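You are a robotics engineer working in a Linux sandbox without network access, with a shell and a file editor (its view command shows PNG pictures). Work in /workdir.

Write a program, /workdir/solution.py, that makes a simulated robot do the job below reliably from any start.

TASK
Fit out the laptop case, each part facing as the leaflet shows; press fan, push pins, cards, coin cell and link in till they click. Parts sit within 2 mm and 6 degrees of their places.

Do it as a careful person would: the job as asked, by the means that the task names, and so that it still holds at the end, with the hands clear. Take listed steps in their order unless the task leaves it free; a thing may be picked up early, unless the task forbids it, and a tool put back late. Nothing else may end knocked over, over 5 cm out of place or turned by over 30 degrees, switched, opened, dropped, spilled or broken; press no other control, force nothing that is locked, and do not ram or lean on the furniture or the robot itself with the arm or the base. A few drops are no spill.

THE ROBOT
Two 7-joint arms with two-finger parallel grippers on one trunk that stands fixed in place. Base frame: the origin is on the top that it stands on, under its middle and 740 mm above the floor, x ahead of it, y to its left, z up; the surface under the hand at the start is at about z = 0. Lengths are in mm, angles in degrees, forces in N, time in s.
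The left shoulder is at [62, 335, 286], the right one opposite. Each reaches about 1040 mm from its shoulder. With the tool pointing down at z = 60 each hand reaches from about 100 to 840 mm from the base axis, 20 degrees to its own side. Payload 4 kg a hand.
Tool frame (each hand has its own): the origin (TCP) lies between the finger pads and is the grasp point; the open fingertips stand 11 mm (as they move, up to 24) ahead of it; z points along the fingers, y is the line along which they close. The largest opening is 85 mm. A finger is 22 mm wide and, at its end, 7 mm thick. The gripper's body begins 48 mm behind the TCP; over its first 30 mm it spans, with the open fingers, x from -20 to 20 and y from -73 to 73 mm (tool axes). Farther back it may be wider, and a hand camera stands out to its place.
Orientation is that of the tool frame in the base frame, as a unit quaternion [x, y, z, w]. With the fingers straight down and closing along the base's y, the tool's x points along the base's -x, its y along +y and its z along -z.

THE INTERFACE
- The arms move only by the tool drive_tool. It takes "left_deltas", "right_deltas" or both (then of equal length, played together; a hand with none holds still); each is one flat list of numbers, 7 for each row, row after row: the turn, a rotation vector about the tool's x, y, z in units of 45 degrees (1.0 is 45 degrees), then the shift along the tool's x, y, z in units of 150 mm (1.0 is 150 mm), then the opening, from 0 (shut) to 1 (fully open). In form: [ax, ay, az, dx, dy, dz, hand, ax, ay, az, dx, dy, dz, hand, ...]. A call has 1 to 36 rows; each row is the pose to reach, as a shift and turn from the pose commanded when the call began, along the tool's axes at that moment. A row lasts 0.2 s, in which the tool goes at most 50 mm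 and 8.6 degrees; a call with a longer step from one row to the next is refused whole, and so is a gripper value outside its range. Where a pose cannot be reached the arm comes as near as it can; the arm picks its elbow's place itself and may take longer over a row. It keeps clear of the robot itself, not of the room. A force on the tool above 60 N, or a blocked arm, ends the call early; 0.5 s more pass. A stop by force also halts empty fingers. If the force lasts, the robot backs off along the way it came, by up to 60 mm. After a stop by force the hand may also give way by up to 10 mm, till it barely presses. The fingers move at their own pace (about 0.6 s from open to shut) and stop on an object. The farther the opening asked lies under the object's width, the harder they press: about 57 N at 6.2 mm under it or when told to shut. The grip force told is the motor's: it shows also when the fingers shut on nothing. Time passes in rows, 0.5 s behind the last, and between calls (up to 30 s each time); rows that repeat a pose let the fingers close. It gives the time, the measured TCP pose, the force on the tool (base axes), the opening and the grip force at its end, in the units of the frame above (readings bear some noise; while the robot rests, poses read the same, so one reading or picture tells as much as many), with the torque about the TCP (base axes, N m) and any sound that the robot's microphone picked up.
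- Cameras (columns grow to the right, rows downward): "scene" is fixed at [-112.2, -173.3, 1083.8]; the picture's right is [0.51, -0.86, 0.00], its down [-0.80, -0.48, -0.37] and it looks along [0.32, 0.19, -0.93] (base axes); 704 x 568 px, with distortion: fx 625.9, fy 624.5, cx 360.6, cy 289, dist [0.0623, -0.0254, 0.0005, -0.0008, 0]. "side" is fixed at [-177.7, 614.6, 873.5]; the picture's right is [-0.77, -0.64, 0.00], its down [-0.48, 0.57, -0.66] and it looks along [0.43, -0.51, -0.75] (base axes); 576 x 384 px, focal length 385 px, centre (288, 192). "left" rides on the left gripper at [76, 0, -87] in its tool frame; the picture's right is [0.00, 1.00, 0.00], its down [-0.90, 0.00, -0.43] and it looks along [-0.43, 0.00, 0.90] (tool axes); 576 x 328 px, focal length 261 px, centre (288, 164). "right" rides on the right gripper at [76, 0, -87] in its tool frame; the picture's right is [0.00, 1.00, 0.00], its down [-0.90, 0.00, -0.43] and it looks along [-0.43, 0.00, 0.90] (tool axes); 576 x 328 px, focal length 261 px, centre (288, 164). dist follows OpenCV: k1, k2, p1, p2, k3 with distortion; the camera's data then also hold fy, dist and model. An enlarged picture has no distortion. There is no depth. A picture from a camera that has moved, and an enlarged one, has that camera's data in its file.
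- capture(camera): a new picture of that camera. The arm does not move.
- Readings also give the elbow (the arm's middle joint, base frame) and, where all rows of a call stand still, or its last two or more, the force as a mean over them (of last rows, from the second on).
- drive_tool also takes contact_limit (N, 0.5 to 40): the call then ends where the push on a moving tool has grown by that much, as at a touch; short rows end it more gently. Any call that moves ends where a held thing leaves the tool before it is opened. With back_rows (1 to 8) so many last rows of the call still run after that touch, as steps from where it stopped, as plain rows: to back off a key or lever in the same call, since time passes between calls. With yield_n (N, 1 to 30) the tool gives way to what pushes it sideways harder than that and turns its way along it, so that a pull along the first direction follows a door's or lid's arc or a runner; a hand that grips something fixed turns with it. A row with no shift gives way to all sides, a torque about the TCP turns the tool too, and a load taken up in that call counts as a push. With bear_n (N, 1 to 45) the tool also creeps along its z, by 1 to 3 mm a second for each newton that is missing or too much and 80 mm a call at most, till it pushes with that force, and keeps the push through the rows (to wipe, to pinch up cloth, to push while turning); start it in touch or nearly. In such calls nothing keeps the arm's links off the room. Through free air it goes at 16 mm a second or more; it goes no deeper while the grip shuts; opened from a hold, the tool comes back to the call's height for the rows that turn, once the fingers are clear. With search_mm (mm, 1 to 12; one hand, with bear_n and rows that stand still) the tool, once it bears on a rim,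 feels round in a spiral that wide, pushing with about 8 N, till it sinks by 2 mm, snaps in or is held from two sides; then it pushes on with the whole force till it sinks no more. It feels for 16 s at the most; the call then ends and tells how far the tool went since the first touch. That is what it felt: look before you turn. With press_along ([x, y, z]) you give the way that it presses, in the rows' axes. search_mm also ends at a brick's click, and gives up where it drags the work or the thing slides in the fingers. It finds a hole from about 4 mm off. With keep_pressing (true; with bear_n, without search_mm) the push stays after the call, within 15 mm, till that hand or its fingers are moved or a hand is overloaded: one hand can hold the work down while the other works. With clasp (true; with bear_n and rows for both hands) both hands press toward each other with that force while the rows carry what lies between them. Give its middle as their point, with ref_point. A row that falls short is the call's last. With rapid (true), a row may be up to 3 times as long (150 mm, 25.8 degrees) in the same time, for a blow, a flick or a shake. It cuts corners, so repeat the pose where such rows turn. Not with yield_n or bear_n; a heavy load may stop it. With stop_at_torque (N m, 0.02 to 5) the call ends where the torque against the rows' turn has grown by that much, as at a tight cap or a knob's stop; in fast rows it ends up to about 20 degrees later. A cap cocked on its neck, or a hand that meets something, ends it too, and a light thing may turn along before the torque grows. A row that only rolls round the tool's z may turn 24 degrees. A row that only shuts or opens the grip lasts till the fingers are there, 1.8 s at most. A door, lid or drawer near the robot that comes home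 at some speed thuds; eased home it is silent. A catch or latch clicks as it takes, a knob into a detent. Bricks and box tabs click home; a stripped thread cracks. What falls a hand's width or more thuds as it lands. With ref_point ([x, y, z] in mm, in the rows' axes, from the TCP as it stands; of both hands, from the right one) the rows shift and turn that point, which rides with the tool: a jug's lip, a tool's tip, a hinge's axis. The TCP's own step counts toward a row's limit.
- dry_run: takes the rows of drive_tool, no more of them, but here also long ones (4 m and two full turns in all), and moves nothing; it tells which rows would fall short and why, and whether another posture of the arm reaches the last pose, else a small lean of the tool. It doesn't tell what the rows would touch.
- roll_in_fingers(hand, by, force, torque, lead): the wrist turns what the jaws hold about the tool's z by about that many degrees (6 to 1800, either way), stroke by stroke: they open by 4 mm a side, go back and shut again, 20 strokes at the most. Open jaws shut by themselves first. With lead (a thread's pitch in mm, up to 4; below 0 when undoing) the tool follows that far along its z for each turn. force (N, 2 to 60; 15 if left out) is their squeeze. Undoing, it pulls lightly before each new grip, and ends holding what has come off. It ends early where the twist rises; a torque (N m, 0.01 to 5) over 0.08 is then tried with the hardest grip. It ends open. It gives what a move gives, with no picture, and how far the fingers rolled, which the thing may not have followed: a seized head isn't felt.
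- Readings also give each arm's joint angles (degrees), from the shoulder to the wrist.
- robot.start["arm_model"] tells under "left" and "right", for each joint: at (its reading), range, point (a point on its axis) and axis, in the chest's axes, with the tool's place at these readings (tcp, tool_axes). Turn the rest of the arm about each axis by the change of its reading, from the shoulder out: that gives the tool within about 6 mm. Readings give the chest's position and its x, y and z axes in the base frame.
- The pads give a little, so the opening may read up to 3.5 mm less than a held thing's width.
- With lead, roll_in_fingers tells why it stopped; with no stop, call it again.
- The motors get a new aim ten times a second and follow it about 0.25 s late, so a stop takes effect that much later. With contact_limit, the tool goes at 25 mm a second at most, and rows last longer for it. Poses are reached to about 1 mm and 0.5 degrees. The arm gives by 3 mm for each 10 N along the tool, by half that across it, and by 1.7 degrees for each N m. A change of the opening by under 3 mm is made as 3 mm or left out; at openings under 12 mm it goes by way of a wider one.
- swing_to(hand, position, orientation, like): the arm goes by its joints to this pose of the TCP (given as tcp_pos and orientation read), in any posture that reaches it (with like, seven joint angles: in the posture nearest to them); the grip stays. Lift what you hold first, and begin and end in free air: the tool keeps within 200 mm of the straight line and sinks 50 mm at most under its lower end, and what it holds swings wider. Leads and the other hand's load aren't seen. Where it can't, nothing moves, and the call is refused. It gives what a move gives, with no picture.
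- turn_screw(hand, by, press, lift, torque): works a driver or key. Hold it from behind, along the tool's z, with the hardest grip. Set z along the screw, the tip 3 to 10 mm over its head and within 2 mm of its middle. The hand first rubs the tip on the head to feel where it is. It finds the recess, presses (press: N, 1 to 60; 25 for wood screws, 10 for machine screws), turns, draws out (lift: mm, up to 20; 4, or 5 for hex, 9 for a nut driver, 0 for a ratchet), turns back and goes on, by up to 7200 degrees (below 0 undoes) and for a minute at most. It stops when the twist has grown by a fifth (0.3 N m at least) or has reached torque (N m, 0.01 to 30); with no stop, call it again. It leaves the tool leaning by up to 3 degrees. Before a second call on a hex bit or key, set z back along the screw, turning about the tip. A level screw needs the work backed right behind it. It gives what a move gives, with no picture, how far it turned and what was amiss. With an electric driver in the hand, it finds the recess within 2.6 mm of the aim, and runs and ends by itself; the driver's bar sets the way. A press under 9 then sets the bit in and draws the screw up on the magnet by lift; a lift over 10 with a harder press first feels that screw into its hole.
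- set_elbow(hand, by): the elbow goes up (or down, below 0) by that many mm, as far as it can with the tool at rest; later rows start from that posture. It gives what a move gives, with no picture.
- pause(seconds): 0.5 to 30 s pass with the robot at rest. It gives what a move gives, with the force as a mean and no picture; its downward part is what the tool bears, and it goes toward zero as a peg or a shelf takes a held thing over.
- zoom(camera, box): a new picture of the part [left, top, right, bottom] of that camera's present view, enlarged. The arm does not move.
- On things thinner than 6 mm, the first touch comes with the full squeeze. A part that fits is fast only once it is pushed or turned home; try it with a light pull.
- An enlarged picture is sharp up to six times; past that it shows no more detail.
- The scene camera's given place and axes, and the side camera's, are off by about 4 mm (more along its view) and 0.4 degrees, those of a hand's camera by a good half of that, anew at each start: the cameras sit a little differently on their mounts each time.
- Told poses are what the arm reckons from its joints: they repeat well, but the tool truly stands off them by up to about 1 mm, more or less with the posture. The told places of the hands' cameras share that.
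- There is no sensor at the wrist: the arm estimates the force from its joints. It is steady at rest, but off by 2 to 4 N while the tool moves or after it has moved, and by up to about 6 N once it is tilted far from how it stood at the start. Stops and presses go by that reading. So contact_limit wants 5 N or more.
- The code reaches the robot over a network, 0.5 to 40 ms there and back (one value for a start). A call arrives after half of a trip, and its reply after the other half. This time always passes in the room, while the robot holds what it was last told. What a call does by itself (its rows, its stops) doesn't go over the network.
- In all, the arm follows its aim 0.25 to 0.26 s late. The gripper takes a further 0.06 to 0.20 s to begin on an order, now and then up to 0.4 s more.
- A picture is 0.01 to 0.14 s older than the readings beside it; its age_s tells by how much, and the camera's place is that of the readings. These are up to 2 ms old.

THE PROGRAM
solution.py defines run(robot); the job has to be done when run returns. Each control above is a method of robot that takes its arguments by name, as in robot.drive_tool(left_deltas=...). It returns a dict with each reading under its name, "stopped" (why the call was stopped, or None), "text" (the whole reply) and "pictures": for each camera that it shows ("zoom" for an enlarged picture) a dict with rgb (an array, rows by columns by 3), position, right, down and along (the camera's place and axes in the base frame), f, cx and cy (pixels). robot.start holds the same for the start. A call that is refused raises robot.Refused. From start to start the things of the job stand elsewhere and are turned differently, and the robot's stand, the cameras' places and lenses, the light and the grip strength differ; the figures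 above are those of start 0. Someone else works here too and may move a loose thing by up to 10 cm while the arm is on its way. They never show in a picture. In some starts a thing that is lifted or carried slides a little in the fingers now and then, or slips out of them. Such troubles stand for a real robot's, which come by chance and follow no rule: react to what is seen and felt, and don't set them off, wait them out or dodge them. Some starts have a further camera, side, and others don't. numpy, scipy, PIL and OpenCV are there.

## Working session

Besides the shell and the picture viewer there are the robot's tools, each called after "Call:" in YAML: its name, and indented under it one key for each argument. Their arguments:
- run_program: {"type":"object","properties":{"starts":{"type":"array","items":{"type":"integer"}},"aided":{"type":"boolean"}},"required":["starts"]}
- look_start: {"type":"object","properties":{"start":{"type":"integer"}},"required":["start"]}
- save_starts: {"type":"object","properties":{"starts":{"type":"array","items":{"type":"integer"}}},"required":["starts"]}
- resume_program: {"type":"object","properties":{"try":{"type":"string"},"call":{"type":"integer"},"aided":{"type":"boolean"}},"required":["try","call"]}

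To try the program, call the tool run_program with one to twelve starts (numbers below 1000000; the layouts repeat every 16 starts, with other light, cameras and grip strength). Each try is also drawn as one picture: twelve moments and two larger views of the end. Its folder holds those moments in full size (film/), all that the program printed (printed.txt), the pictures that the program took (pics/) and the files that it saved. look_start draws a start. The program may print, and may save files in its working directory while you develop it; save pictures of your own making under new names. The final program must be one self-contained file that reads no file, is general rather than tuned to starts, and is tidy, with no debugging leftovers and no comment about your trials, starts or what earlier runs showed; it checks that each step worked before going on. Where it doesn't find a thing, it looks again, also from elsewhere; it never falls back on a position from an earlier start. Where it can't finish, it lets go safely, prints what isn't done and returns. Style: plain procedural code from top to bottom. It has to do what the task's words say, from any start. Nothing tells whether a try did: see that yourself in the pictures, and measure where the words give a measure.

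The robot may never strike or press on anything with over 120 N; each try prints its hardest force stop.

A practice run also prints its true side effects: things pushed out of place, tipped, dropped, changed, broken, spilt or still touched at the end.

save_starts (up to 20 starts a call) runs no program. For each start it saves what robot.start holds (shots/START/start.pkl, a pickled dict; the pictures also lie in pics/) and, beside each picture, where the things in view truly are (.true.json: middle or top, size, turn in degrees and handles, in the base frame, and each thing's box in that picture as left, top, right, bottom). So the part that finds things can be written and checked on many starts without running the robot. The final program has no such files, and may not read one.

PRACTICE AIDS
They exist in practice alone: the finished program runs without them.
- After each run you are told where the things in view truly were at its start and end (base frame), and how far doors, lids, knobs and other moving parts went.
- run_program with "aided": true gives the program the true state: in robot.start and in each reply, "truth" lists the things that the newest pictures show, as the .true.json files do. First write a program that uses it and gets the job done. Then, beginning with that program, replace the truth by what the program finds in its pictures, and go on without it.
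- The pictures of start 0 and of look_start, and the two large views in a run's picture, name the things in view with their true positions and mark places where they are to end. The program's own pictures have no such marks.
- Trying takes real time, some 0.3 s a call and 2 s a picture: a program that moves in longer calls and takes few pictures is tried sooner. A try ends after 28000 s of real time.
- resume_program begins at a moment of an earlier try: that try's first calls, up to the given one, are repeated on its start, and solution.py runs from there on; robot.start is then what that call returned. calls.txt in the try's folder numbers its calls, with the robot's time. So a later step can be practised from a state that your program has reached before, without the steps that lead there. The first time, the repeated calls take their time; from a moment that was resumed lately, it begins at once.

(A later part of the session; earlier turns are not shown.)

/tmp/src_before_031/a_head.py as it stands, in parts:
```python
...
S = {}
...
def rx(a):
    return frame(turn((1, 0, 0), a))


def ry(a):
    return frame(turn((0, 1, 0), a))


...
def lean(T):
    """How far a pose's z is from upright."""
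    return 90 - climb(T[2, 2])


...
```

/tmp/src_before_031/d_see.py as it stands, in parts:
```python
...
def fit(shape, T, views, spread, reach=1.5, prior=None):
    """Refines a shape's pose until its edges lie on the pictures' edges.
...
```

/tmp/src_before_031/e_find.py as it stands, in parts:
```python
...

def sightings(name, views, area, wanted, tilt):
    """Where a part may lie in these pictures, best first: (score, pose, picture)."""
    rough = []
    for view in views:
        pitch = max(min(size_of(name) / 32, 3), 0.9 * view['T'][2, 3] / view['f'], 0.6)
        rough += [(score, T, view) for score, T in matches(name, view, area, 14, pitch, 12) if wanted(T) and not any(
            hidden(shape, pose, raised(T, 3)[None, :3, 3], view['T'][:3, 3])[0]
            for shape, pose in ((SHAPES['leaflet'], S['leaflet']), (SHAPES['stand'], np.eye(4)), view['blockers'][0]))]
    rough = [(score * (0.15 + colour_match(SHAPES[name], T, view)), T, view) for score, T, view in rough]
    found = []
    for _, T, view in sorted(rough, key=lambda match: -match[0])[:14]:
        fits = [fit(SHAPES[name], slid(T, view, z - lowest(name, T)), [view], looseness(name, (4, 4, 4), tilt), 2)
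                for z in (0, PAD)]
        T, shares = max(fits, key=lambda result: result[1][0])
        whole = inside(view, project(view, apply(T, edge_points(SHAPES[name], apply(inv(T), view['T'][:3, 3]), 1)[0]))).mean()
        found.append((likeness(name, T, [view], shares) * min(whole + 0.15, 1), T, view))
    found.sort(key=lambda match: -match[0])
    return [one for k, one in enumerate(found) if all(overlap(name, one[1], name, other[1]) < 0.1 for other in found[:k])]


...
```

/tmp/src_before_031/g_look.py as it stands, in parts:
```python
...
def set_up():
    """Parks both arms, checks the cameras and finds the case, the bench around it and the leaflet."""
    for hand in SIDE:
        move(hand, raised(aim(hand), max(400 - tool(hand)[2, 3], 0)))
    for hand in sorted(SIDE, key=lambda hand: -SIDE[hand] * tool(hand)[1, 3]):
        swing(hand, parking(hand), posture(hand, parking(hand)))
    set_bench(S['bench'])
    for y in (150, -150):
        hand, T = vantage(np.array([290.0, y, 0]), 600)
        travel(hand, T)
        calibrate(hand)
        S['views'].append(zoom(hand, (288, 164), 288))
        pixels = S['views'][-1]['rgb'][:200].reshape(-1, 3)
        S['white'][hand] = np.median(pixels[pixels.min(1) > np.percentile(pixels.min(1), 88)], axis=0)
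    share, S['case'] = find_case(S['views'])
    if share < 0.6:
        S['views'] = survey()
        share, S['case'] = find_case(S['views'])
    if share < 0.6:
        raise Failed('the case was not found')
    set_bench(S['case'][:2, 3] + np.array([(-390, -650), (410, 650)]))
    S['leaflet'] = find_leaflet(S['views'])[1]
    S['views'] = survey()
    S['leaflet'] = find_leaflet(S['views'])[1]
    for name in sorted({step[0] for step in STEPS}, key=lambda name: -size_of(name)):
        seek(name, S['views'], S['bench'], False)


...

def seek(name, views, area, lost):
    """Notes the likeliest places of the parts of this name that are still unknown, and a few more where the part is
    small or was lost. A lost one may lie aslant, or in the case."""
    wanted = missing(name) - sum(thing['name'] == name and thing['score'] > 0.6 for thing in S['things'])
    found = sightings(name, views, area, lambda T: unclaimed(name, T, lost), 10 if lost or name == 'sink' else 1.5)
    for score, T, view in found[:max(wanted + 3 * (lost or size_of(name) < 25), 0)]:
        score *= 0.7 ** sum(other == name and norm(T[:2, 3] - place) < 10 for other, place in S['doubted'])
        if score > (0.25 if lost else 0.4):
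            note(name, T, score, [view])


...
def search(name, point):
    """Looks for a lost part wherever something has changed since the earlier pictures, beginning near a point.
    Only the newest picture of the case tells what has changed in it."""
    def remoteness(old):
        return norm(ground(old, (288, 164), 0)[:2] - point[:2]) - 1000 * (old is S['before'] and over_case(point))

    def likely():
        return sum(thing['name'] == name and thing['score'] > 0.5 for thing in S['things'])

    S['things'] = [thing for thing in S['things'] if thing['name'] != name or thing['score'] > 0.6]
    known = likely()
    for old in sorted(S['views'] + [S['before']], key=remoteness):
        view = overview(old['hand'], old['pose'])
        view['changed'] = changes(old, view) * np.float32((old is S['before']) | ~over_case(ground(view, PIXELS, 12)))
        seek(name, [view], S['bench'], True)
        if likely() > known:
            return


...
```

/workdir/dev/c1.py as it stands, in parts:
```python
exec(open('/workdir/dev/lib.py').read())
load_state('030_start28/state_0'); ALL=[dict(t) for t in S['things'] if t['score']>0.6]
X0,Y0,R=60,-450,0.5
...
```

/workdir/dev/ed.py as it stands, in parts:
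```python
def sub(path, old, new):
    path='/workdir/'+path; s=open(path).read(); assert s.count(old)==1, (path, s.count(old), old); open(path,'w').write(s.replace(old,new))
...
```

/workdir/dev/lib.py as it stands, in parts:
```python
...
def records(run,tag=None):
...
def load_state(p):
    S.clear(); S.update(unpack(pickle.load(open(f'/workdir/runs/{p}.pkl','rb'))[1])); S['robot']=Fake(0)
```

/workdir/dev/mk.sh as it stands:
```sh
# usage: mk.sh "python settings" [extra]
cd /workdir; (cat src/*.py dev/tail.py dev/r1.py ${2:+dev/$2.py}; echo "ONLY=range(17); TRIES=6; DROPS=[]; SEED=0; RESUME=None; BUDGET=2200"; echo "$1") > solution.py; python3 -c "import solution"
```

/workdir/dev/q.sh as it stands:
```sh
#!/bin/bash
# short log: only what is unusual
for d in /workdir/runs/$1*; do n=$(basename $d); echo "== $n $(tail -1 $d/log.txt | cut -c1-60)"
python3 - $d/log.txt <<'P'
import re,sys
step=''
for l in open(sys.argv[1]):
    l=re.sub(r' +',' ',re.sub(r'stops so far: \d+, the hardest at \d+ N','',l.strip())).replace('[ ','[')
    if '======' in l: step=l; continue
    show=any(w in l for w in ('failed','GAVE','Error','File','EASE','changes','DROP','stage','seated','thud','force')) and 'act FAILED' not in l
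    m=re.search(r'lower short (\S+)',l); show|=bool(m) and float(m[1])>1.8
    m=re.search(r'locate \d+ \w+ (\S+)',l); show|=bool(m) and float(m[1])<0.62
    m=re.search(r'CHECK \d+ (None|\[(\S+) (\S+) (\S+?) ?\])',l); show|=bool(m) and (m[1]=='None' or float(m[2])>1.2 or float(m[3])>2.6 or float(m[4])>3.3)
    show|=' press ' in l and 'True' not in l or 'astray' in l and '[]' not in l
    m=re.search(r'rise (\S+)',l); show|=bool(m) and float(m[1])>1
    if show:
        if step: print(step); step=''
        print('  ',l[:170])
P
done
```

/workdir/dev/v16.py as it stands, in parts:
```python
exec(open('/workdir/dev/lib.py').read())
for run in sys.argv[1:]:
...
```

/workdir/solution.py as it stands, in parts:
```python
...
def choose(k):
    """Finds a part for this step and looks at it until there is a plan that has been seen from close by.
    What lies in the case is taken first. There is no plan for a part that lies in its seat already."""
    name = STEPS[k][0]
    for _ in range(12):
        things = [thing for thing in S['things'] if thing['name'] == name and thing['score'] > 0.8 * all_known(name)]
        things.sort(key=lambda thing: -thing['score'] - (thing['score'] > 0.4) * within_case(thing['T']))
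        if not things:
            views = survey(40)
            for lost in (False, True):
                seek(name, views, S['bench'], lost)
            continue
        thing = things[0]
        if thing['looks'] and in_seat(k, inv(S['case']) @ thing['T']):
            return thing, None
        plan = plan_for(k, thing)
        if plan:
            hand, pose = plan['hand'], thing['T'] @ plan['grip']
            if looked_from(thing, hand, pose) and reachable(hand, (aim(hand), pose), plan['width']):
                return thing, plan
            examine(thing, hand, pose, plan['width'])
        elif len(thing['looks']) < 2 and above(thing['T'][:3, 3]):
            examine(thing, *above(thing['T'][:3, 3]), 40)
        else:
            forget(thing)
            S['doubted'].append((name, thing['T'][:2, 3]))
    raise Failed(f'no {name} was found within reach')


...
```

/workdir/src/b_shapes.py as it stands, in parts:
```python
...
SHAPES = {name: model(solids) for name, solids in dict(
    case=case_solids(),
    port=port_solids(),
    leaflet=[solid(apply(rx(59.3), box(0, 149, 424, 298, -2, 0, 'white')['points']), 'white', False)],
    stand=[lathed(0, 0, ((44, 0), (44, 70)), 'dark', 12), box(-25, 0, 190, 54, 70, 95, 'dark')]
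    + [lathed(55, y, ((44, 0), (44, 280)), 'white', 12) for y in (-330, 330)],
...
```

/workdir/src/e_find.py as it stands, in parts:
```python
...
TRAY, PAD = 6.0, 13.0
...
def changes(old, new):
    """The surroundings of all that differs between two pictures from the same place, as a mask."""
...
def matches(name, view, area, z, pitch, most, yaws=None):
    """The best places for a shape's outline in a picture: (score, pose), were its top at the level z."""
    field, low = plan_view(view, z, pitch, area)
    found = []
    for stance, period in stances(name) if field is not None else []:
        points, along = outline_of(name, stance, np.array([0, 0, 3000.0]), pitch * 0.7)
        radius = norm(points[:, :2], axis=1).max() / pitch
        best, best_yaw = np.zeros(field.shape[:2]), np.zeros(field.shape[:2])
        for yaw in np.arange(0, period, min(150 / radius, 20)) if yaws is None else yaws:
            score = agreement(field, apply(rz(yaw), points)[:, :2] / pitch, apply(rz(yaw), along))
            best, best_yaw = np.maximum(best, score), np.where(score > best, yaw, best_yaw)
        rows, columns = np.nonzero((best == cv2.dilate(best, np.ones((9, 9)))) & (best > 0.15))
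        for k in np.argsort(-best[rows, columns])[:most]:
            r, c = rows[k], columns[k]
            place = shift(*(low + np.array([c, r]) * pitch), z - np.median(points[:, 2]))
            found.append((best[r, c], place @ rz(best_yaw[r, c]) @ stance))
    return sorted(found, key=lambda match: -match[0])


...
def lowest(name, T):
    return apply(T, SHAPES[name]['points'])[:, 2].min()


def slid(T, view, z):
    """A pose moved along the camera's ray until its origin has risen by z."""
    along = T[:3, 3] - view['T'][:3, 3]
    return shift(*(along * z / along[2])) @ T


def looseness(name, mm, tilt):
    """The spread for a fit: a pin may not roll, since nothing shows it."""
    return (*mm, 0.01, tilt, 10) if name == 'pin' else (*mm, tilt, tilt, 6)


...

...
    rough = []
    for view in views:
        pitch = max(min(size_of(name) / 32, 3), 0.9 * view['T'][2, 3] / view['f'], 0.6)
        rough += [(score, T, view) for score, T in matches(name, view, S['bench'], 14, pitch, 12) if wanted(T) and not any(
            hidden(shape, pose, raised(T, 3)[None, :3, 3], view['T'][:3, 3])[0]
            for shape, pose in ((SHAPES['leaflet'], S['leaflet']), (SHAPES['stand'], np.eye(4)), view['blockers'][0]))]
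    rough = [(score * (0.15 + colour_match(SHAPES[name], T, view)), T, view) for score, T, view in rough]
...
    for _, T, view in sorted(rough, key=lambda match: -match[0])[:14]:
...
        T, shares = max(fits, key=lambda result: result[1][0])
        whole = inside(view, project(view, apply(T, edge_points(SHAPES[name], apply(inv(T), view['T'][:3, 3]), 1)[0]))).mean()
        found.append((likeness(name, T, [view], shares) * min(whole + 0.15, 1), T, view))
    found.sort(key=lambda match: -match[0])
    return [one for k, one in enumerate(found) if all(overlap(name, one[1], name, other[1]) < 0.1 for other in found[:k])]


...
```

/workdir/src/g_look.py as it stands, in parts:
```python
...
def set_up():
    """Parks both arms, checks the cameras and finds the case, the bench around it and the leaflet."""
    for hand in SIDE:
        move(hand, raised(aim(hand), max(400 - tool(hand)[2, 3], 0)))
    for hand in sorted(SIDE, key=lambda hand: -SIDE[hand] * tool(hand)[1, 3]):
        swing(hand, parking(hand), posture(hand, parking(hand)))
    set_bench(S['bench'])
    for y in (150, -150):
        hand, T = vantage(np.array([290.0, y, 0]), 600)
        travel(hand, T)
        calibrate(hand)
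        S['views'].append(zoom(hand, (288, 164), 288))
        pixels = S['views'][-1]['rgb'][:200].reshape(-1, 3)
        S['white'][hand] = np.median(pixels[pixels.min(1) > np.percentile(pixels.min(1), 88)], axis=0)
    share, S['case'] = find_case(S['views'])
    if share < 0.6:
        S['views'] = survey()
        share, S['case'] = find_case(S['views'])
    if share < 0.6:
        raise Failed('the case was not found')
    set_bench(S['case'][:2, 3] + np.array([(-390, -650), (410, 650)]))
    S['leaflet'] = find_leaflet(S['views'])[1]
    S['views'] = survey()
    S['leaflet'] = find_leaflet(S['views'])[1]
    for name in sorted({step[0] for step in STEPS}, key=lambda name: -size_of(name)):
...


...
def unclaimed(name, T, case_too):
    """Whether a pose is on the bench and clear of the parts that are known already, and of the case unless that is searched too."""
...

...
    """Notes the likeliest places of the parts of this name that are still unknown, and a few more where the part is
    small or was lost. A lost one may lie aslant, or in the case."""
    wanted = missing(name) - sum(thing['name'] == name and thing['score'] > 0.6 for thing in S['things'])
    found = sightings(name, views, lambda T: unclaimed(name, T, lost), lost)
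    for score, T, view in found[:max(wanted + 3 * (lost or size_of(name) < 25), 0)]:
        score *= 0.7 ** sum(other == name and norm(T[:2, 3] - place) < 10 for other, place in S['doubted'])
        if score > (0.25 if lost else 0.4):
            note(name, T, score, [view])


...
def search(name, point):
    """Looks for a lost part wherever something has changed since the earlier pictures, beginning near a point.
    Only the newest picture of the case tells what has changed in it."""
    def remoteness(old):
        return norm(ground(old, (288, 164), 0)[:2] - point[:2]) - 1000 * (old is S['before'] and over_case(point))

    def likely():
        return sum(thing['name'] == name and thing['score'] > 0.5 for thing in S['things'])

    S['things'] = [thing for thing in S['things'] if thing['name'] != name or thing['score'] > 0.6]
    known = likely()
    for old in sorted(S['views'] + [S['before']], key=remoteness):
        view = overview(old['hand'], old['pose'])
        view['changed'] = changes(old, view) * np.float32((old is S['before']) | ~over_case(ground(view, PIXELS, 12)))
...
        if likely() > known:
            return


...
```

```bash
cd /workdir; cat > /tmp/e.py <<'P'
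exec(open('/workdir/dev/ed.py').read())
E,G='src/e_find.py','src/g_look.py'
sub(E,'''def sightings(name, views, area, wanted, tilt):
    """Where a part may lie in these pictures, best first: (score, pose, picture)."""
''','''def sightings(name, views, wanted, fallen):
    """Where a part may lie in these pictures, best first: (score, pose, picture). One that has fallen may lean."""
''')
sub(E,"matches(name, view, area, 14, pitch, 12)","matches(name, view, S['bench'], 14, pitch, 12)")
sub(E,'''    found = []
    for _, T, view in sorted(rough, key=lambda match: -match[0])[:14]:
        fits = [fit(SHAPES[name], slid(T, view, z - lowest(name, T)), [view], looseness(name, (4, 4, 4), tilt), 2)
                for z in (0, PAD)]
''','''    found, spread = [], looseness(name, (4, 4, 4), 10 if fallen or name == 'sink' else 1.5)
    slants = [np.eye(4)] + [rx(28), rx(-28), ry(28), ry(-28)] * (fallen and name != 'pin')
    for _, T, view in sorted(rough, key=lambda match: -match[0])[:14]:
        fits = [fit(SHAPES[name], slid(T @ slant, view, z - lowest(name, T @ slant)), [view], spread, 2) for z in (0, PAD) for slant in slants]
''')
sub(G,"sightings(name, views, area, lambda T: unclaimed(name, T, lost), 10 if lost or name == 'sink' else 1.5)","sightings(name, views, lambda T: unclaimed(name, T, lost), lost)")
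sub(G,"def seek(name, views, area, lost):","def seek(name, views, lost):")
sub(G,"seek(name, S['views'], S['bench'], False)","seek(name, S['views'], False)")
sub(G,"seek(name, [view], S['bench'], True)","seek(name, [view], True)")
sub('src/h_job.py',"seek(name, views, S['bench'], lost)","seek(name, views, lost)")
P
python3 /tmp/e.py; cat > /tmp/t.py <<'P'
exec(open('/workdir/dev/lib.py').read())
for run,name,k in (('033_start28','port',4),('030_start28','port',4),('030_start39','hinge',3),('030_start33','memory',11)):
    load_state(f'{run}/state_{k}')
    R=records(run,('chg',))
    for r in R[:12]:
        if len(r['placed'])!=k: continue
        old,new=r['views']; S['things']=[]
        new['changed']=changes(old,new); t=time.time()
        f=sightings(name,[new],lambda T: unclaimed(name,T,True),True)
        print(run,r['n'],['%.2f(%d,%d,%d l%d)'%(s,*T[:3,3],lean(T)) for s,T,_ in f[:3]],'%.1fs'%(time.time()-t))
P
python3 /tmp/t.py; cat dev/v16.py
```

```text
033_start28 3 ['0.40(326,-78,11 l4)', '0.17(215,-43,21 l25)', '0.15(216,219,33 l25)'] 2.2s
033_start28 4 ['0.33(325,-79,12 l1)'] 0.3s
033_start28 5 ['0.81(324,-75,13 l18)', '0.17(226,-25,9 l36)', '0.05(405,-309,33 l31)'] 1.9s
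033_start28 6 [] 0.2s
033_start28 7 ['0.05(390,-326,12 l14)'] 0.4s
033_start28 8 [] 0.2s
033_start28 9 [] 0.1s
033_start28 10 ['0.18(212,223,8 l30)', '0.13(241,502,22 l24)', '0.08(222,367,36 l21)'] 1.2s
033_start28 11 [] 0.1s
033_start28 12 [] 0.1s
033_start28 17 ['0.70(295,-101,-1 l1)', '0.17(212,-42,20 l30)', '0.16(214,222,19 l31)'] 2.8s
033_start28 20 ['0.83(314,-123,0 l9)', '0.15(212,-47,19 l23)', '0.07(407,-311,23 l23)'] 1.9s
030_start28 38 ['0.31(349,-80,12 l2)'] 0.4s
030_start28 39 ['0.36(349,-79,13 l4)', '0.20(383,221,0 l8)', '0.19(227,243,9 l33)'] 2.0s
030_start28 40 [] 0.2s
030_start28 41 ['0.87(347,-78,20 l27)', '0.19(226,-25,10 l34)', '0.07(405,-309,31 l29)'] 2.3s
030_start28 42 [] 0.2s
030_start28 43 ['0.25(391,-82,32 l27)', '0.05(393,-324,22 l26)'] 0.5s
030_start28 44 [] 0.1s
030_start28 45 ['0.18(209,231,10 l33)', '0.11(241,498,19 l28)', '0.07(273,365,32 l28)'] 1.2s
030_start28 46 [] 0.1s
030_start28 47 [] 0.1s
030_start39 36 ['0.96(115,170,0 l7)', '0.46(191,-44,9 l27)', '0.42(202,224,9 l24)'] 1.5s
030_start33 93 ['0.91(307,-19,13 l1)', '0.33(322,60,6 l43)', '0.33(378,69,18 l17)'] 2.0s
exec(open('/workdir/dev/lib.py').read())
for run in sys.argv[1:]:
    wake(Fake(0))
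    r=records(run,['survey'])[0]; S.update(white=r['white'],case=r['case'],leaflet=r['leaflet'],bench=r['bench'])
    V=r['views']; S['leaflet']=find_leaflet(V)[1]
    for name in sorted({step[0] for step in STEPS}, key=lambda name: -size_of(name)): seek(name,V,S['bench'],False)
    L=layout(int(run.split('start')[1])); out=[]; used=set()
    for t in S['things']:
        d=[(norm(T[:2,3]-t['T'][:2,3]),i) for i,(n,T) in enumerate(L) if n==t['name']]
        ok=d and min(d)[0]<14
        if ok: used.add(min(d)[1])
        if not ok or t['score']<.7: out.append(f"{'' if ok else 'FALSE '}{t['name']} {t['score']:.2f}")
    print(run,out,'MISSED',[(n,T[:2,3].round()) for i,(n,T) in enumerate(L) if i not in used],flush=True)
```

```bash
cd /workdir; sed -i "s/seek(name,V,S\['bench'\],False)/seek(name,V,False)/" dev/v16.py; bash dev/mk.sh "TRIES=10; BUDGET=2800"; timeout 550 python3 dev/v16.py 030_start28 030_start33 030_start35 030_start38 030_start39 030_start45 027_start8 027_start11
```

```text
030_start28 ['FALSE link 0.79', 'FALSE coin 0.58', 'FALSE coin 0.48'] MISSED []
030_start33 ['FALSE link 0.75', 'FALSE coin 0.67', 'FALSE coin 0.45', 'FALSE coin 0.40', 'FALSE pin 0.77'] MISSED []
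030_start35 ['FALSE coin 0.62', 'FALSE coin 0.49', 'FALSE coin 0.46', 'FALSE pin 0.66', 'FALSE pin 0.61', 'FALSE pin 0.41'] MISSED []
030_start38 ['storage 0.64', 'FALSE link 0.77', 'FALSE coin 0.66', 'FALSE coin 0.48', 'FALSE pin 0.63', 'FALSE pin 0.63', 'FALSE pin 0.55'] MISSED []
030_start39 ['FALSE link 0.79', 'FALSE coin 0.74', 'FALSE coin 0.73', 'FALSE pin 0.54', 'FALSE pin 0.45', 'FALSE pin 0.43'] MISSED []
030_start45 ['sink 0.50', 'FALSE coin 0.64', 'FALSE pin 0.73', 'FALSE pin 0.67', 'FALSE pin 0.62'] MISSED []
027_start8 ['FALSE link 0.77', 'FALSE coin 0.64', 'FALSE coin 0.60', 'FALSE coin 0.48', 'FALSE pin 0.60', 'FALSE pin 0.60', 'FALSE pin 0.59'] MISSED []
027_start11 ['battery 0.62', 'FALSE link 0.80', 'hinge 0.62', 'FALSE coin 0.57', 'pin 0.64', 'FALSE pin 0.53', 'FALSE pin 0.46'] MISSED []
```

Call:
run_program:
  starts: [44,51,54,32,34,36,37,26]
  aided: true

```text
start 44: the program ran to its end; ended at 1234 s after 729 calls; force stops 0; side effects: none; picture: runs/034_start44/film.png
truly, at the start (base frame, mm): blue touchpad board middle [401.0, -183.0, 15.0], turned -86.0 degrees; long battery pack middle [433.0, 430.0, 16.0], turned -90.0 degrees; laptop speaker middle [237.0, 522.0, 18.0], turned -90.0 degrees; lid hinge middle [265.0, 372.0, 18.0], turned -90.0 degrees; laptop speaker middle [237.0, 466.0, 18.0], turned -90.0 degrees; lid hinge middle [211.0, 372.0, 18.0], turned -90.0 degrees; copper heat sink middle [143.0, 599.0, 6.0], turned -17.0 degrees; green port board middle [388.0, -319.0, 17.0], turned -86.0 degrees; cooling fan middle [345.0, 354.0, 18.0], turned -90.0 degrees; push pin middle [439.0, -13.0, 6.0], turned -32.0 degrees; push pin middle [139.0, -32.0, 6.0], turned -9.0 degrees; green memory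 module middle [332.0, -180.0, 15.0], turned -86.0 degrees; green memory module middle [268.0, -185.0, 15.0], turned 94.0 degrees; red storage card middle [206.0, -195.0, 15.0], turned -86.0 degrees; coin cell middle [293.0, -340.0, 15.0], turned -86.0 degrees; radio card middle [289.0, -278.0, 15.0], turned -86.0 degrees
truly, at the end (base frame, mm): blue touchpad board middle [220.0, 99.0, 13.0], turned -90.0 degrees; long battery pack middle [219.0, 93.0, 19.0], turned -90.0 degrees; laptop speaker middle [219.0, 233.0, 16.0], turned -90.0 degrees; lid hinge middle [377.0, -23.0, 16.0], turned -90.0 degrees; laptop speaker middle [220.0, -35.0, 16.0], turned -90.0 degrees; lid hinge middle [378.0, 221.0, 16.0], turned -90.0 degrees; copper heat sink middle [346.0, 195.0, 17.0], turned -90.0 degrees; green port board middle [314.0, -25.0, 17.0], turned -90.0 degrees; cooling fan middle [304.0, 223.0, 16.0], turned -90.0 degrees; push pin middle [369.0, 157.0, 21.0], turned -166.0 degrees; push pin middle [323.0, 157.0, 21.0], turned 136.0 degrees; green memory module middle [360.0, 81.0, 17.0], turned -90.0 degrees; green memory module middle [314.0, 81.0, 17.0], turned -90.0 degrees; red storage card middle [274.0, 91.0, 17.0], turned -90.0 degrees; coin cell middle [280.0, 161.0, 17.0], turned -82.0 degrees; radio card middle [325.0, -18.0, 19.0], turned -90.0 degrees
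all parts are in

start 51: the program ran to its end; ended at 1525 s after 853 calls; force stops 0; side effects: none; picture: runs/034_start51/film.png
truly, at the start (base frame, mm): blue touchpad board middle [484.0, -294.0, 15.0], turned -87.0 degrees; long battery pack middle [456.0, 366.0, 16.0], turned -91.0 degrees; laptop speaker middle [261.0, 462.0, 18.0], turned -91.0 degrees; lid hinge middle [286.0, 311.0, 18.0], turned -91.0 degrees; laptop speaker middle [260.0, 406.0, 18.0], turned -91.0 degrees; lid hinge middle [232.0, 312.0, 18.0], turned -91.0 degrees; copper heat sink middle [30.0, 149.0, 6.0], turned 99.0 degrees; green port board middle [467.0, -429.0, 17.0], turned -87.0 degrees; cooling fan middle [367.0, 292.0, 18.0], turned -91.0 degrees; push pin middle [438.0, -189.0, 6.0], turned 107.0 degrees; push pin middle [271.0, -531.0, 6.0], turned -57.0 degrees; green memory module middle [414.0, -290.0, 15.0], turned -87.0 degrees; green memory module middle [351.0, -293.0, 15.0], turned 93.0 degrees; red storage card middle [289.0, -301.0, 15.0], turned -87.0 degrees; coin cell middle [372.0, -448.0, 15.0], turned -87.0 degrees; radio card middle [369.0, -386.0, 15.0], turned -87.0 degrees
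truly, at the end (base frame, mm): blue touchpad board middle [219.0, 0.0, 13.0], turned -90.0 degrees; long battery pack middle [219.0, -6.0, 18.0], turned -90.0 degrees; laptop speaker middle [220.0, 134.0, 16.0], turned -90.0 degrees; lid hinge middle [377.0, 122.0, 16.0], turned -90.0 degrees; laptop speaker middle [219.0, -134.0, 16.0], turned -90.0 degrees; lid hinge middle [377.0, -122.0, 16.0], turned -90.0 degrees; copper heat sink middle [345.0, 96.0, 17.0], turned -90.0 degrees; green port board middle [313.0, -125.0, 17.0], turned -90.0 degrees; cooling fan middle [304.0, 124.0, 16.0], turned -90.0 degrees; push pin middle [368.0, 58.0, 21.0], turned 159.0 degrees; push pin middle [322.0, 58.0, 21.0], turned 90.0 degrees; green memory module middle [313.0, -18.0, 17.0], turned -90.0 degrees; green memory module middle [359.0, -18.0, 17.0], turned -90.0 degrees; red storage card middle [273.0, -8.0, 17.0], turned -90.0 degrees; coin cell middle [279.0, 62.0, 17.0], turned -90.0 degrees; radio card middle [324.0, -118.0, 19.0], turned -90.0 degrees
all parts are in

start 54: the program ran to its end; ended at 1577 s after 865 calls; force stops 0; side effects: none; picture: runs/034_start54/film.png
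truly, at the start (base frame, mm): blue touchpad board middle [491.0, -192.0, 15.0], turned -91.0 degrees; long battery pack middle [415.0, 454.0, 16.0], turned -94.0 degrees; laptop speaker middle [226.0, 559.0, 18.0], turned -94.0 degrees; lid hinge middle [243.0, 407.0, 18.0], turned -94.0 degrees; laptop speaker middle [222.0, 503.0, 18.0], turned -94.0 degrees; lid hinge middle [189.0, 411.0, 18.0], turned -94.0 degrees; copper heat sink middle [330.0, 504.0, 16.0], turned -94.0 degrees; green port board middle [465.0, -326.0, 17.0], turned -91.0 degrees; cooling fan middle [322.0, 384.0, 18.0], turned -94.0 degrees; push pin middle [464.0, -415.0, 6.0], turned -111.0 degrees; push pin middle [231.0, -288.0, 12.0], turned -165.0 degrees; green memory module middle [422.0, -183.0, 15.0], turned -91.0 degrees; green memory module middle [358.0, -182.0, 15.0], turned 89.0 degrees; red storage card middle [296.0, -186.0, 15.0], turned -91.0 degrees; coin cell middle [369.0, -338.0, 15.0], turned -91.0 degrees; radio card middle [370.0, -276.0, 15.0], turned -91.0 degrees
truly, at the end (base frame, mm): blue touchpad board middle [220.0, 100.0, 13.0], turned -90.0 degrees; long battery pack middle [219.0, 94.0, 19.0], turned -90.0 degrees; laptop speaker middle [219.0, -34.0, 16.0], turned -90.0 degrees; lid hinge middle [377.0, 222.0, 16.0], turned -90.0 degrees; laptop speaker middle [219.0, 234.0, 16.0], turned -90.0 degrees; lid hinge middle [377.0, -22.0, 16.0], turned -90.0 degrees; copper heat sink middle [345.0, 196.0, 17.0], turned -90.0 degrees; green port board middle [313.0, -25.0, 17.0], turned -90.0 degrees; cooling fan middle [303.0, 224.0, 16.0], turned -90.0 degrees; push pin middle [368.0, 158.0, 21.0], turned -168.0 degrees; push pin middle [322.0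, 158.0, 21.0], turned -106.0 degrees; green memory module middle [359.0, 82.0, 17.0], turned -90.0 degrees; green memory module middle [313.0, 82.0, 17.0], turned -90.0 degrees; red storage card middle [273.0, 92.0, 17.0], turned -90.0 degrees; coin cell middle [279.0, 162.0, 17.0], turned -93.0 degrees; radio card middle [324.0, -17.0, 19.0], turned -90.0 degrees
all parts are in

start 32: the program ran to its end; ended at 1558 s after 849 calls; force stops 0; side effects: none; picture: runs/034_start32/film.png
truly, at the start (base frame, mm): blue touchpad board middle [419.0, -238.0, 15.0], turned -88.0 degrees; long battery pack middle [410.0, 402.0, 16.0], turned -92.0 degrees; laptop speaker middle [218.0, 501.0, 18.0], turned -92.0 degrees; lid hinge middle [240.0, 350.0, 18.0], turned -92.0 degrees; laptop speaker middle [216.0, 445.0, 18.0], turned -92.0 degrees; lid hinge middle [186.0, 352.0, 18.0], turned -92.0 degrees; copper heat sink middle [6.0, 153.0, 6.0], turned 76.0 degrees; green port board middle [400.0, -373.0, 17.0], turned -88.0 degrees; cooling fan middle [319.0, 329.0, 18.0], turned -92.0 degrees; push pin middle [391.0, -96.0, 6.0], turned 44.0 degrees; push pin middle [380.0, -427.0, 6.0], turned -64.0 degrees; green memory module middle [349.0, -232.0, 15.0], turned -88.0 degrees; green memory module middle [285.0, -234.0, 15.0], turned 92.0 degrees; red storage card middle [224.0, -242.0, 15.0], turned -88.0 degrees; coin cell middle [304.0, -390.0, 15.0], turned -88.0 degrees; radio card middle [302.0, -328.0, 15.0], turned -88.0 degrees
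truly, at the end (base frame, mm): blue touchpad board middle [169.0, 50.0, 13.0], turned -90.0 degrees; long battery pack middle [169.0, 44.0, 18.0], turned -90.0 degrees; laptop speaker middle [169.0, 184.0, 16.0], turned -90.0 degrees; lid hinge middle [327.0, 173.0, 16.0], turned -90.0 degrees; laptop speaker middle [169.0, -83.0, 16.0], turned -90.0 degrees; lid hinge middle [327.0, -71.0, 16.0], turned -90.0 degrees; copper heat sink middle [295.0, 146.0, 17.0], turned -90.0 degrees; green port board middle [263.0, -75.0, 17.0], turned -90.0 degrees; cooling fan middle [253.0, 174.0, 16.0], turned -90.0 degrees; push pin middle [318.0, 108.0, 21.0], turned -85.0 degrees; push pin middle [272.0, 108.0, 21.0], turned -139.0 degrees; green memory module middle [263.0, 32.0, 17.0], turned -90.0 degrees; green memory module middle [309.0, 32.0, 17.0], turned -90.0 degrees; red storage card middle [223.0, 42.0, 17.0], turned -90.0 degrees; coin cell middle [229.0, 112.0, 17.0], turned -92.0 degrees; radio card middle [274.0, -68.0, 19.0], turned -90.0 degrees
all parts are in

start 34: the program ran to its end; ended at 1348 s after 771 calls; force stops 0; side effects: none; picture: runs/034_start34/film.png
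truly, at the start (base frame, mm): blue touchpad board middle [462.0, -292.0, 15.0], turned -90.0 degrees; long battery pack middle [484.0, 363.0, 16.0], turned -89.0 degrees; laptop speaker middle [286.0, 452.0, 18.0], turned -89.0 degrees; lid hinge middle [316.0, 302.0, 18.0], turned -89.0 degrees; laptop speaker middle [287.0, 396.0, 18.0], turned -89.0 degrees; lid hinge middle [262.0, 302.0, 18.0], turned -89.0 degrees; copper heat sink middle [390.0, 467.0, 12.0], turned -85.0 degrees; green port board middle [439.0, -426.0, 17.0], turned -90.0 degrees; cooling fan middle [397.0, 286.0, 18.0], turned -89.0 degrees; push pin middle [553.0, -472.0, 6.0], turned 79.0 degrees; push pin middle [39.0, -162.0, 6.0], turned -133.0 degrees; green memory module middle [393.0, -284.0, 15.0], turned -90.0 degrees; green memory module middle [329.0, -284.0, 15.0], turned 90.0 degrees; red storage card middle [267.0, -290.0, 15.0], turned -90.0 degrees; coin cell middle [343.0, -440.0, 15.0], turned -90.0 degrees; radio card middle [343.0, -378.0, 15.0], turned -90.0 degrees
truly, at the end (base frame, mm): blue touchpad board middle [220.0, 0.0, 13.0], turned -90.0 degrees; long battery pack middle [219.0, -7.0, 19.0], turned -90.0 degrees; laptop speaker middle [220.0, 134.0, 16.0], turned -90.0 degrees; lid hinge middle [378.0, 122.0, 16.0], turned -90.0 degrees; laptop speaker middle [219.0, -134.0, 16.0], turned -90.0 degrees; lid hinge middle [377.0, -122.0, 16.0], turned -90.0 degrees; copper heat sink middle [345.0, 96.0, 17.0], turned -90.0 degrees; green port board middle [313.0, -125.0, 17.0], turned -90.0 degrees; cooling fan middle [303.0, 124.0, 16.0], turned -90.0 degrees; push pin middle [368.0, 58.0, 21.0], turned 175.0 degrees; push pin middle [322.0, 58.0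, 21.0], turned -156.0 degrees; green memory module middle [359.0, -18.0, 17.0], turned -90.0 degrees; green memory module middle [313.0, -18.0, 17.0], turned -90.0 degrees; red storage card middle [273.0, -8.0, 17.0], turned -90.0 degrees; coin cell middle [279.0, 62.0, 17.0], turned -90.0 degrees; radio card middle [324.0, -118.0, 19.0], turned -90.0 degrees
all parts are in

start 36: the program ran to its end; ended at 1862 s after 969 calls; force stops 0; side effects: none; picture: runs/034_start36/film.png
truly, at the start (base frame, mm): blue touchpad board middle [412.0, -126.0, 15.0], turned -95.0 degrees; long battery pack middle [328.0, 546.0, 16.0], turned -103.0 degrees; laptop speaker middle [158.0, 680.0, 18.0], turned -103.0 degrees; lid hinge middle [151.0, 528.0, 18.0], turned -103.0 degrees; laptop speaker middle [145.0, 625.0, 18.0], turned -103.0 degrees; lid hinge middle [98.0, 540.0, 18.0], turned -103.0 degrees; copper heat sink middle [270.0, 637.0, 15.0], turned -105.0 degrees; green port board middle [378.0, -258.0, 17.0], turned -95.0 degrees; cooling fan middle [225.0, 492.0, 18.0], turned -103.0 degrees; push pin middle [156.0, -256.0, 12.0], turned 54.0 degrees; push pin middle [322.0, -194.0, 12.0], turned 116.0 degrees; green memory module middle [344.0, -112.0, 15.0], turned -95.0 degrees; green memory module middle [280.0, -107.0, 15.0], turned 85.0 degrees; red storage card middle [218.0, -108.0, 15.0], turned -95.0 degrees; coin cell middle [281.0, -264.0, 15.0], turned -95.0 degrees; radio card middle [286.0, -202.0, 15.0], turned -95.0 degrees
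truly, at the end (base frame, mm): blue touchpad board middle [219.0, 200.0, 13.0], turned -90.0 degrees; long battery pack middle [220.0, 194.0, 19.0], turned -90.0 degrees; laptop speaker middle [219.0, 66.0, 16.0], turned -90.0 degrees; lid hinge middle [377.0, 78.0, 16.0], turned -90.0 degrees; laptop speaker middle [219.0, 334.0, 16.0], turned -90.0 degrees; lid hinge middle [377.0, 322.0, 16.0], turned -90.0 degrees; copper heat sink middle [345.0, 296.0, 17.0], turned -90.0 degrees; green port board middle [313.0, 76.0, 17.0], turned -90.0 degrees; cooling fan middle [303.0, 324.0, 16.0], turned -90.0 degrees; push pin middle [368.0, 258.0, 21.0], turned -166.0 degrees; push pin middle [322.0, 258.0, 21.0], turned -131.0 degrees; green memory module middle [359.0, 182.0, 17.0], turned -90.0 degrees; green memory module middle [313.0, 182.0, 17.0], turned -90.0 degrees; red storage card middle [273.0, 192.0, 17.0], turned -90.0 degrees; coin cell middle [279.0, 262.0, 17.0], turned -89.0 degrees; radio card middle [324.0, 83.0, 19.0], turned -91.0 degrees
all parts are in

start 37: the program ran to its end; ended at 1273 s after 719 calls; force stops 0; side effects: none; picture: runs/034_start37/film.png
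truly, at the start (base frame, mm): blue touchpad board middle [346.0, -514.0, 15.0], turned -91.0 degrees; long battery pack middle [342.0, 146.0, 16.0], turned -92.0 degrees; laptop speaker middle [149.0, 244.0, 18.0], turned -92.0 degrees; lid hinge middle [172.0, 93.0, 18.0], turned -92.0 degrees; laptop speaker middle [148.0, 188.0, 18.0], turned -92.0 degrees; lid hinge middle [118.0, 95.0, 18.0], turned -92.0 degrees; copper heat sink middle [256.0, 193.0, 16.0], turned -92.0 degrees; green port board middle [322.0, -648.0, 17.0], turned -91.0 degrees; cooling fan middle [252.0, 73.0, 18.0], turned -92.0 degrees; push pin middle [532.0, -433.0, 6.0], turned 109.0 degrees; push pin middle [490.0, -386.0, 6.0], turned 110.0 degrees; green memory module middle [277.0, -506.0, 15.0], turned -91.0 degrees; green memory module middle [213.0, -505.0, 15.0], turned 89.0 degrees; red storage card middle [151.0, -510.0, 15.0], turned -91.0 degrees; coin cell middle [225.0, -661.0, 15.0], turned -91.0 degrees; radio card middle [226.0, -599.0, 15.0], turned -91.0 degrees
truly, at the end (base frame, mm): blue touchpad board middle [220.0, -200.0, 13.0], turned -90.0 degrees; long battery pack middle [219.0, -207.0, 19.0], turned -90.0 degrees; laptop speaker middle [220.0, -334.0, 16.0], turned -90.0 degrees; lid hinge middle [377.0, -323.0, 16.0], turned -90.0 degrees; laptop speaker middle [220.0, -67.0, 16.0], turned -90.0 degrees; lid hinge middle [377.0, -78.0, 16.0], turned -90.0 degrees; copper heat sink middle [346.0, -104.0, 17.0], turned -90.0 degrees; green port board middle [314.0, -326.0, 17.0], turned -90.0 degrees; cooling fan middle [303.0, -76.0, 16.0], turned -90.0 degrees; push pin middle [368.0, -142.0, 21.0], turned 117.0 degrees; push pin middle [322.0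, -142.0, 21.0], turned 87.0 degrees; green memory module middle [313.0, -218.0, 17.0], turned -90.0 degrees; green memory module middle [359.0, -218.0, 17.0], turned -90.0 degrees; red storage card middle [273.0, -208.0, 17.0], turned -90.0 degrees; coin cell middle [279.0, -138.0, 17.0], turned -90.0 degrees; radio card middle [325.0, -319.0, 19.0], turned -90.0 degrees
all parts are in

start 26: the program ran to its end; ended at 1510 s after 826 calls; force stops 0; side effects: none; picture: runs/034_start26/film.png
truly, at the start (base frame, mm): blue touchpad board middle [432.0, -144.0, 15.0], turned -104.0 degrees; long battery pack middle [352.0, 562.0, 16.0], turned -99.0 degrees; laptop speaker middle [173.0, 683.0, 18.0], turned -99.0 degrees; lid hinge middle [177.0, 530.0, 18.0], turned -99.0 degrees; laptop speaker middle [164.0, 628.0, 18.0], turned -99.0 degrees; lid hinge middle [123.0, 539.0, 18.0], turned -99.0 degrees; copper heat sink middle [507.0, 533.0, 6.0], turned 81.0 degrees; green port board middle [377.0, -268.0, 17.0], turned -104.0 degrees; cooling fan middle [254.0, 500.0, 18.0], turned -99.0 degrees; push pin middle [129.0, -221.0, 7.0], turned 133.0 degrees; green memory module middle [368.0, -119.0, 15.0], turned -104.0 degrees; green memory module middle [306.0, -103.0, 15.0], turned 76.0 degrees; red storage card middle [244.0, -93.0, 15.0], turned -104.0 degrees; coin cell middle [280.0, -257.0, 15.0], turned -104.0 degrees; radio card middle [296.0, -197.0, 15.0], turned -104.0 degrees; orange link connector middle [230.0, -212.0, 16.0], turned -104.0 degrees
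truly, at the end (base frame, mm): blue touchpad board middle [169.0, 200.0, 13.0], turned -90.0 degrees; long battery pack middle [169.0, 195.0, 18.0], turned -90.0 degrees; laptop speaker middle [170.0, 334.0, 16.0], turned -90.0 degrees; lid hinge middle [327.0, 322.0, 16.0], turned -90.0 degrees; laptop speaker middle [170.0, 67.0, 16.0], turned -90.0 degrees; lid hinge middle [327.0, 78.0, 16.0], turned -90.0 degrees; copper heat sink middle [295.0, 296.0, 17.0], turned -90.0 degrees; green port board middle [263.0, 75.0, 17.0], turned -90.0 degrees; cooling fan middle [253.0, 324.0, 16.0], turned -90.0 degrees; push pin middle [272.0, 258.0, 21.0], turned 71.0 degrees; push pin middle [318.0, 258.0, 21.0], turned 116.0 degrees; green memory module middle [263.0, 182.0, 17.0], turned -90.0 degrees; green memory module middle [309.0, 182.0, 17.0], turned -90.0 degrees; red storage card middle [223.0, 192.0, 17.0], turned -90.0 degrees; coin cell middle [229.0, 262.0, 17.0], turned -90.0 degrees; radio card middle [274.0, 82.0, 19.0], turned -90.0 degrees
all parts are in
```

```bash
cd /workdir; bash dev/q.sh 034 | grep -v "EASE short [01]\.\|changes" | cut -c1-150
```

```text
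== 034_start26 [1501] astray []
[351] ====== 3 hinge
   [389] failed: the part cannot be lined up
[674] ====== 8 pin
[746] ====== 9 pin
   [767] PLAN left tilt 35 cost 11.6 (11, 0) rise 0.0 spread 8.0 ('stage', array([62., 150.]))
[872] ====== 10 memory
   [906] failed: stopped on the way
== 034_start32 [1552] refused right [ 43.6   1.1   6.9 112.1  11.5  66.4 -6
[377] ====== 3 hinge
   [394] PLAN left tilt 30 cost 15.97 (0, 0, True) rise 0.0 spread 8.0 ('stage', array([61., -143.]))
[750] ====== 8 pin
   [813] EASE short 2.5 [-0.14 -0.58] [-5. 0.5 7.2]
   [838] CHECK 75 None [0.08 0.24] TRUE(322,116,25 yaw 3 tilt 90 z[18, 33])
   [838] failed: the part is not home
[932] ====== 9 pin
   [956] PLAN right tilt 15 cost 15.51 ('head', 7) rise 1.9 spread 8.0 ('stage', array([108., -168.]))
[1452] ====== 16 battery
   [1503] CHECK 144 [1.55 2.24 3.01] [0.84 0.88] TRUE(169,44,19 yaw -90 tilt 4 z[14, 24])
   [1514] press left False [0 3 8]@[-0.4 -0.5 -0.8]
== 034_start34 [1339] refused right [ 39.9  -0.1  11.4 118.7  13.5  59.1 -6
[275] ====== 2 hinge
   [300] failed: the part cannot be lined up
[635] ====== 8 pin
[728] ====== 9 pin
== 034_start36 [1853] astray []
[288] ====== 2 hinge
   [316] PLAN left tilt 22 cost 16.88 (0, 0, True) rise 0.0 spread 8.0 ('stage', array([111., 197.]))
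   [360] locate 20 hinge 0.59 [110.5 196.6 1.3] yaw 45 lean 2.5 moved 0 TRUE(108,199,5 yaw 45 tilt 0 z[0, 9])
[597] ====== 6 fan
   [637] failed: the part cannot be lined up
[792] ====== 8 pin
   [810] PLAN left tilt 22 cost 12.86 ('head', 0) rise 0.0 spread 8.0 ('stage', array([277., -21.]))
[919] ====== 9 pin
   [944] failed impossible
   [963] locate 83 pin 0.31 [172.3 683.3 7.5] yaw 77 lean 0.6 moved 6 TRUE(368,258,21 yaw -166 tilt 0 z[14, 28])
   [973] locate 85 pin 0.34 [246.8 504.4 14.4] yaw -12 lean 3.7 moved 6 TRUE(368,258,21 yaw -166 tilt 0 z[14, 28])
   [981] locate 87 pin 0.28 [155.7 608.4 28. ] yaw 74 lean 2.0 moved 15 TRUE(368,258,21 yaw -166 tilt 0 z[14, 28])
   [1062] locate 89 pin 0.51 [373.5 63.6 13.6] yaw 88 lean 18.2 moved 4 TRUE(368,258,21 yaw -166 tilt 0 z[14, 28])
   [1062] failed impossible
   [1084] locate 91 pin 0.55 [375.9 106.1 5.4] yaw 90 lean 36.1 moved 13 TRUE(368,258,21 yaw -166 tilt 0 z[14, 28])
   [1084] failed impossible
   [1125] failed impossible
   [1166] locate 97 pin 0.57 [337.4 236. 32.6] yaw 90 lean 8.3 moved 24 TRUE(368,258,21 yaw -166 tilt 0 z[14, 28])
   [1166] failed impossible
   [1203] failed impossible
   [1229] failed impossible
   [1244] locate 105 pin 0.54 [366.9 211.5 14.7] yaw 3 lean 4.5 moved 5 TRUE(368,258,21 yaw -166 tilt 0 z[14, 28])
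   [1244] failed impossible
   [1244] failed: no pin was found within reach
   [1254] failed impossible
[1706] ====== 15 radio
   [1755] CHECK 162 [1.49 -0.32 2.99] [0.91 0.89] TRUE(324,83,20 yaw -92 tilt 0 z[18, 22])
== 034_start37 [1265] astray []
[622] ====== 8 pin
[708] ====== 9 pin
   [780] CHECK 76 [0.24 2.8 0.48] [0.97 0.84] TRUE(323,-142,22 yaw 85 tilt 0 z[15, 29])
== 034_start44 [1223] astray []
[580] ====== 8 pin
[678] ====== 9 pin
   [693] PLAN right tilt 0 cost 10.3 ('head', 0) rise 0.0 spread 8.0 ('stage', array([109., 120.]))
   [773] CHECK 82 [0.4 2.5 5.01] [0.6 0.7] TRUE(322,158,22 yaw 137 tilt 0 z[15, 29])
[925] ====== 12 coin
   [950] failed: there is no second view
[1106] ====== 15 radio
   [1152] CHECK 130 [0.95 2.69 2.36] [0.91 0.79] TRUE(325,-18,20 yaw -91 tilt 0 z[18, 22])
== 034_start51 [1516] refused right [ 41.6  -0.3  13.2 119.1  13.4  58.5 -6
[588] ====== 8 pin
[656] ====== 9 pin
   [682] PLAN right tilt 0 cost 10.52 ('head', 0) rise 0.0 spread 8.0 ('stage', array([326., -531.]))
   [730] failed: stopped on the way
   [818] EASE short -0.3 [0.24 0.66] [0.7 -0.8 2.7]
[846] ====== 10 memory
   [865] failed: stopped on the way up
[917] ====== 11 memory
   [961] failed: stopped on the way
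[1302] ====== 14 link
   [1356] CHECK 142 [0.61 2.47 4.08] [0.74 0.82]
== 034_start54 [1566] astray []
[266] ====== 2 hinge
   [282] PLAN left tilt 15 cost 15.34 (0, 0, True) rise 0.0 spread 8.0 ('stage', array([110., -93.]))
   [330] locate 18 hinge 0.45 [111.2 -93.3 -1.2] yaw -90 lean 3.4 moved 2 TRUE(77,-159,5 yaw -95 tilt 0 z[0, 9])
   [472] PLAN left tilt 0 cost 12.2 (0, 0, True) rise 0.0 spread 8.0 ('stage', array([158., -141.]))
[558] ====== 3 hinge
   [602] PLAN left tilt 30 cost 18.71 (1, 0, True) rise 0.0 spread 8.0 ('stage', array([86., 507.]))
[691] ====== 4 port
   [742] lower short 2.05 lat [0.12 0.37] F [-2.7, 0.8, 5.3] False
   [746] lower short 2.08 lat [0.1 0.07] F [-1.2, -0.1, 1.5] True
[853] ====== 7 sink
   [880] pick failed grip 10.0 (np.float64(7.5), 7.2, 0.0, [0.7, 0.5, 1.4])
   [880] failed: the grip did not take
[912] ====== 8 pin
[1004] ====== 9 pin
   [1012] failed: there is no second view
[1440] ====== 15 radio
   [1489] CHECK 141 [0.93 1.35 3.35] [0.86 0.79] TRUE(324,-17,20 yaw -90 tilt 0 z[18, 22])
```

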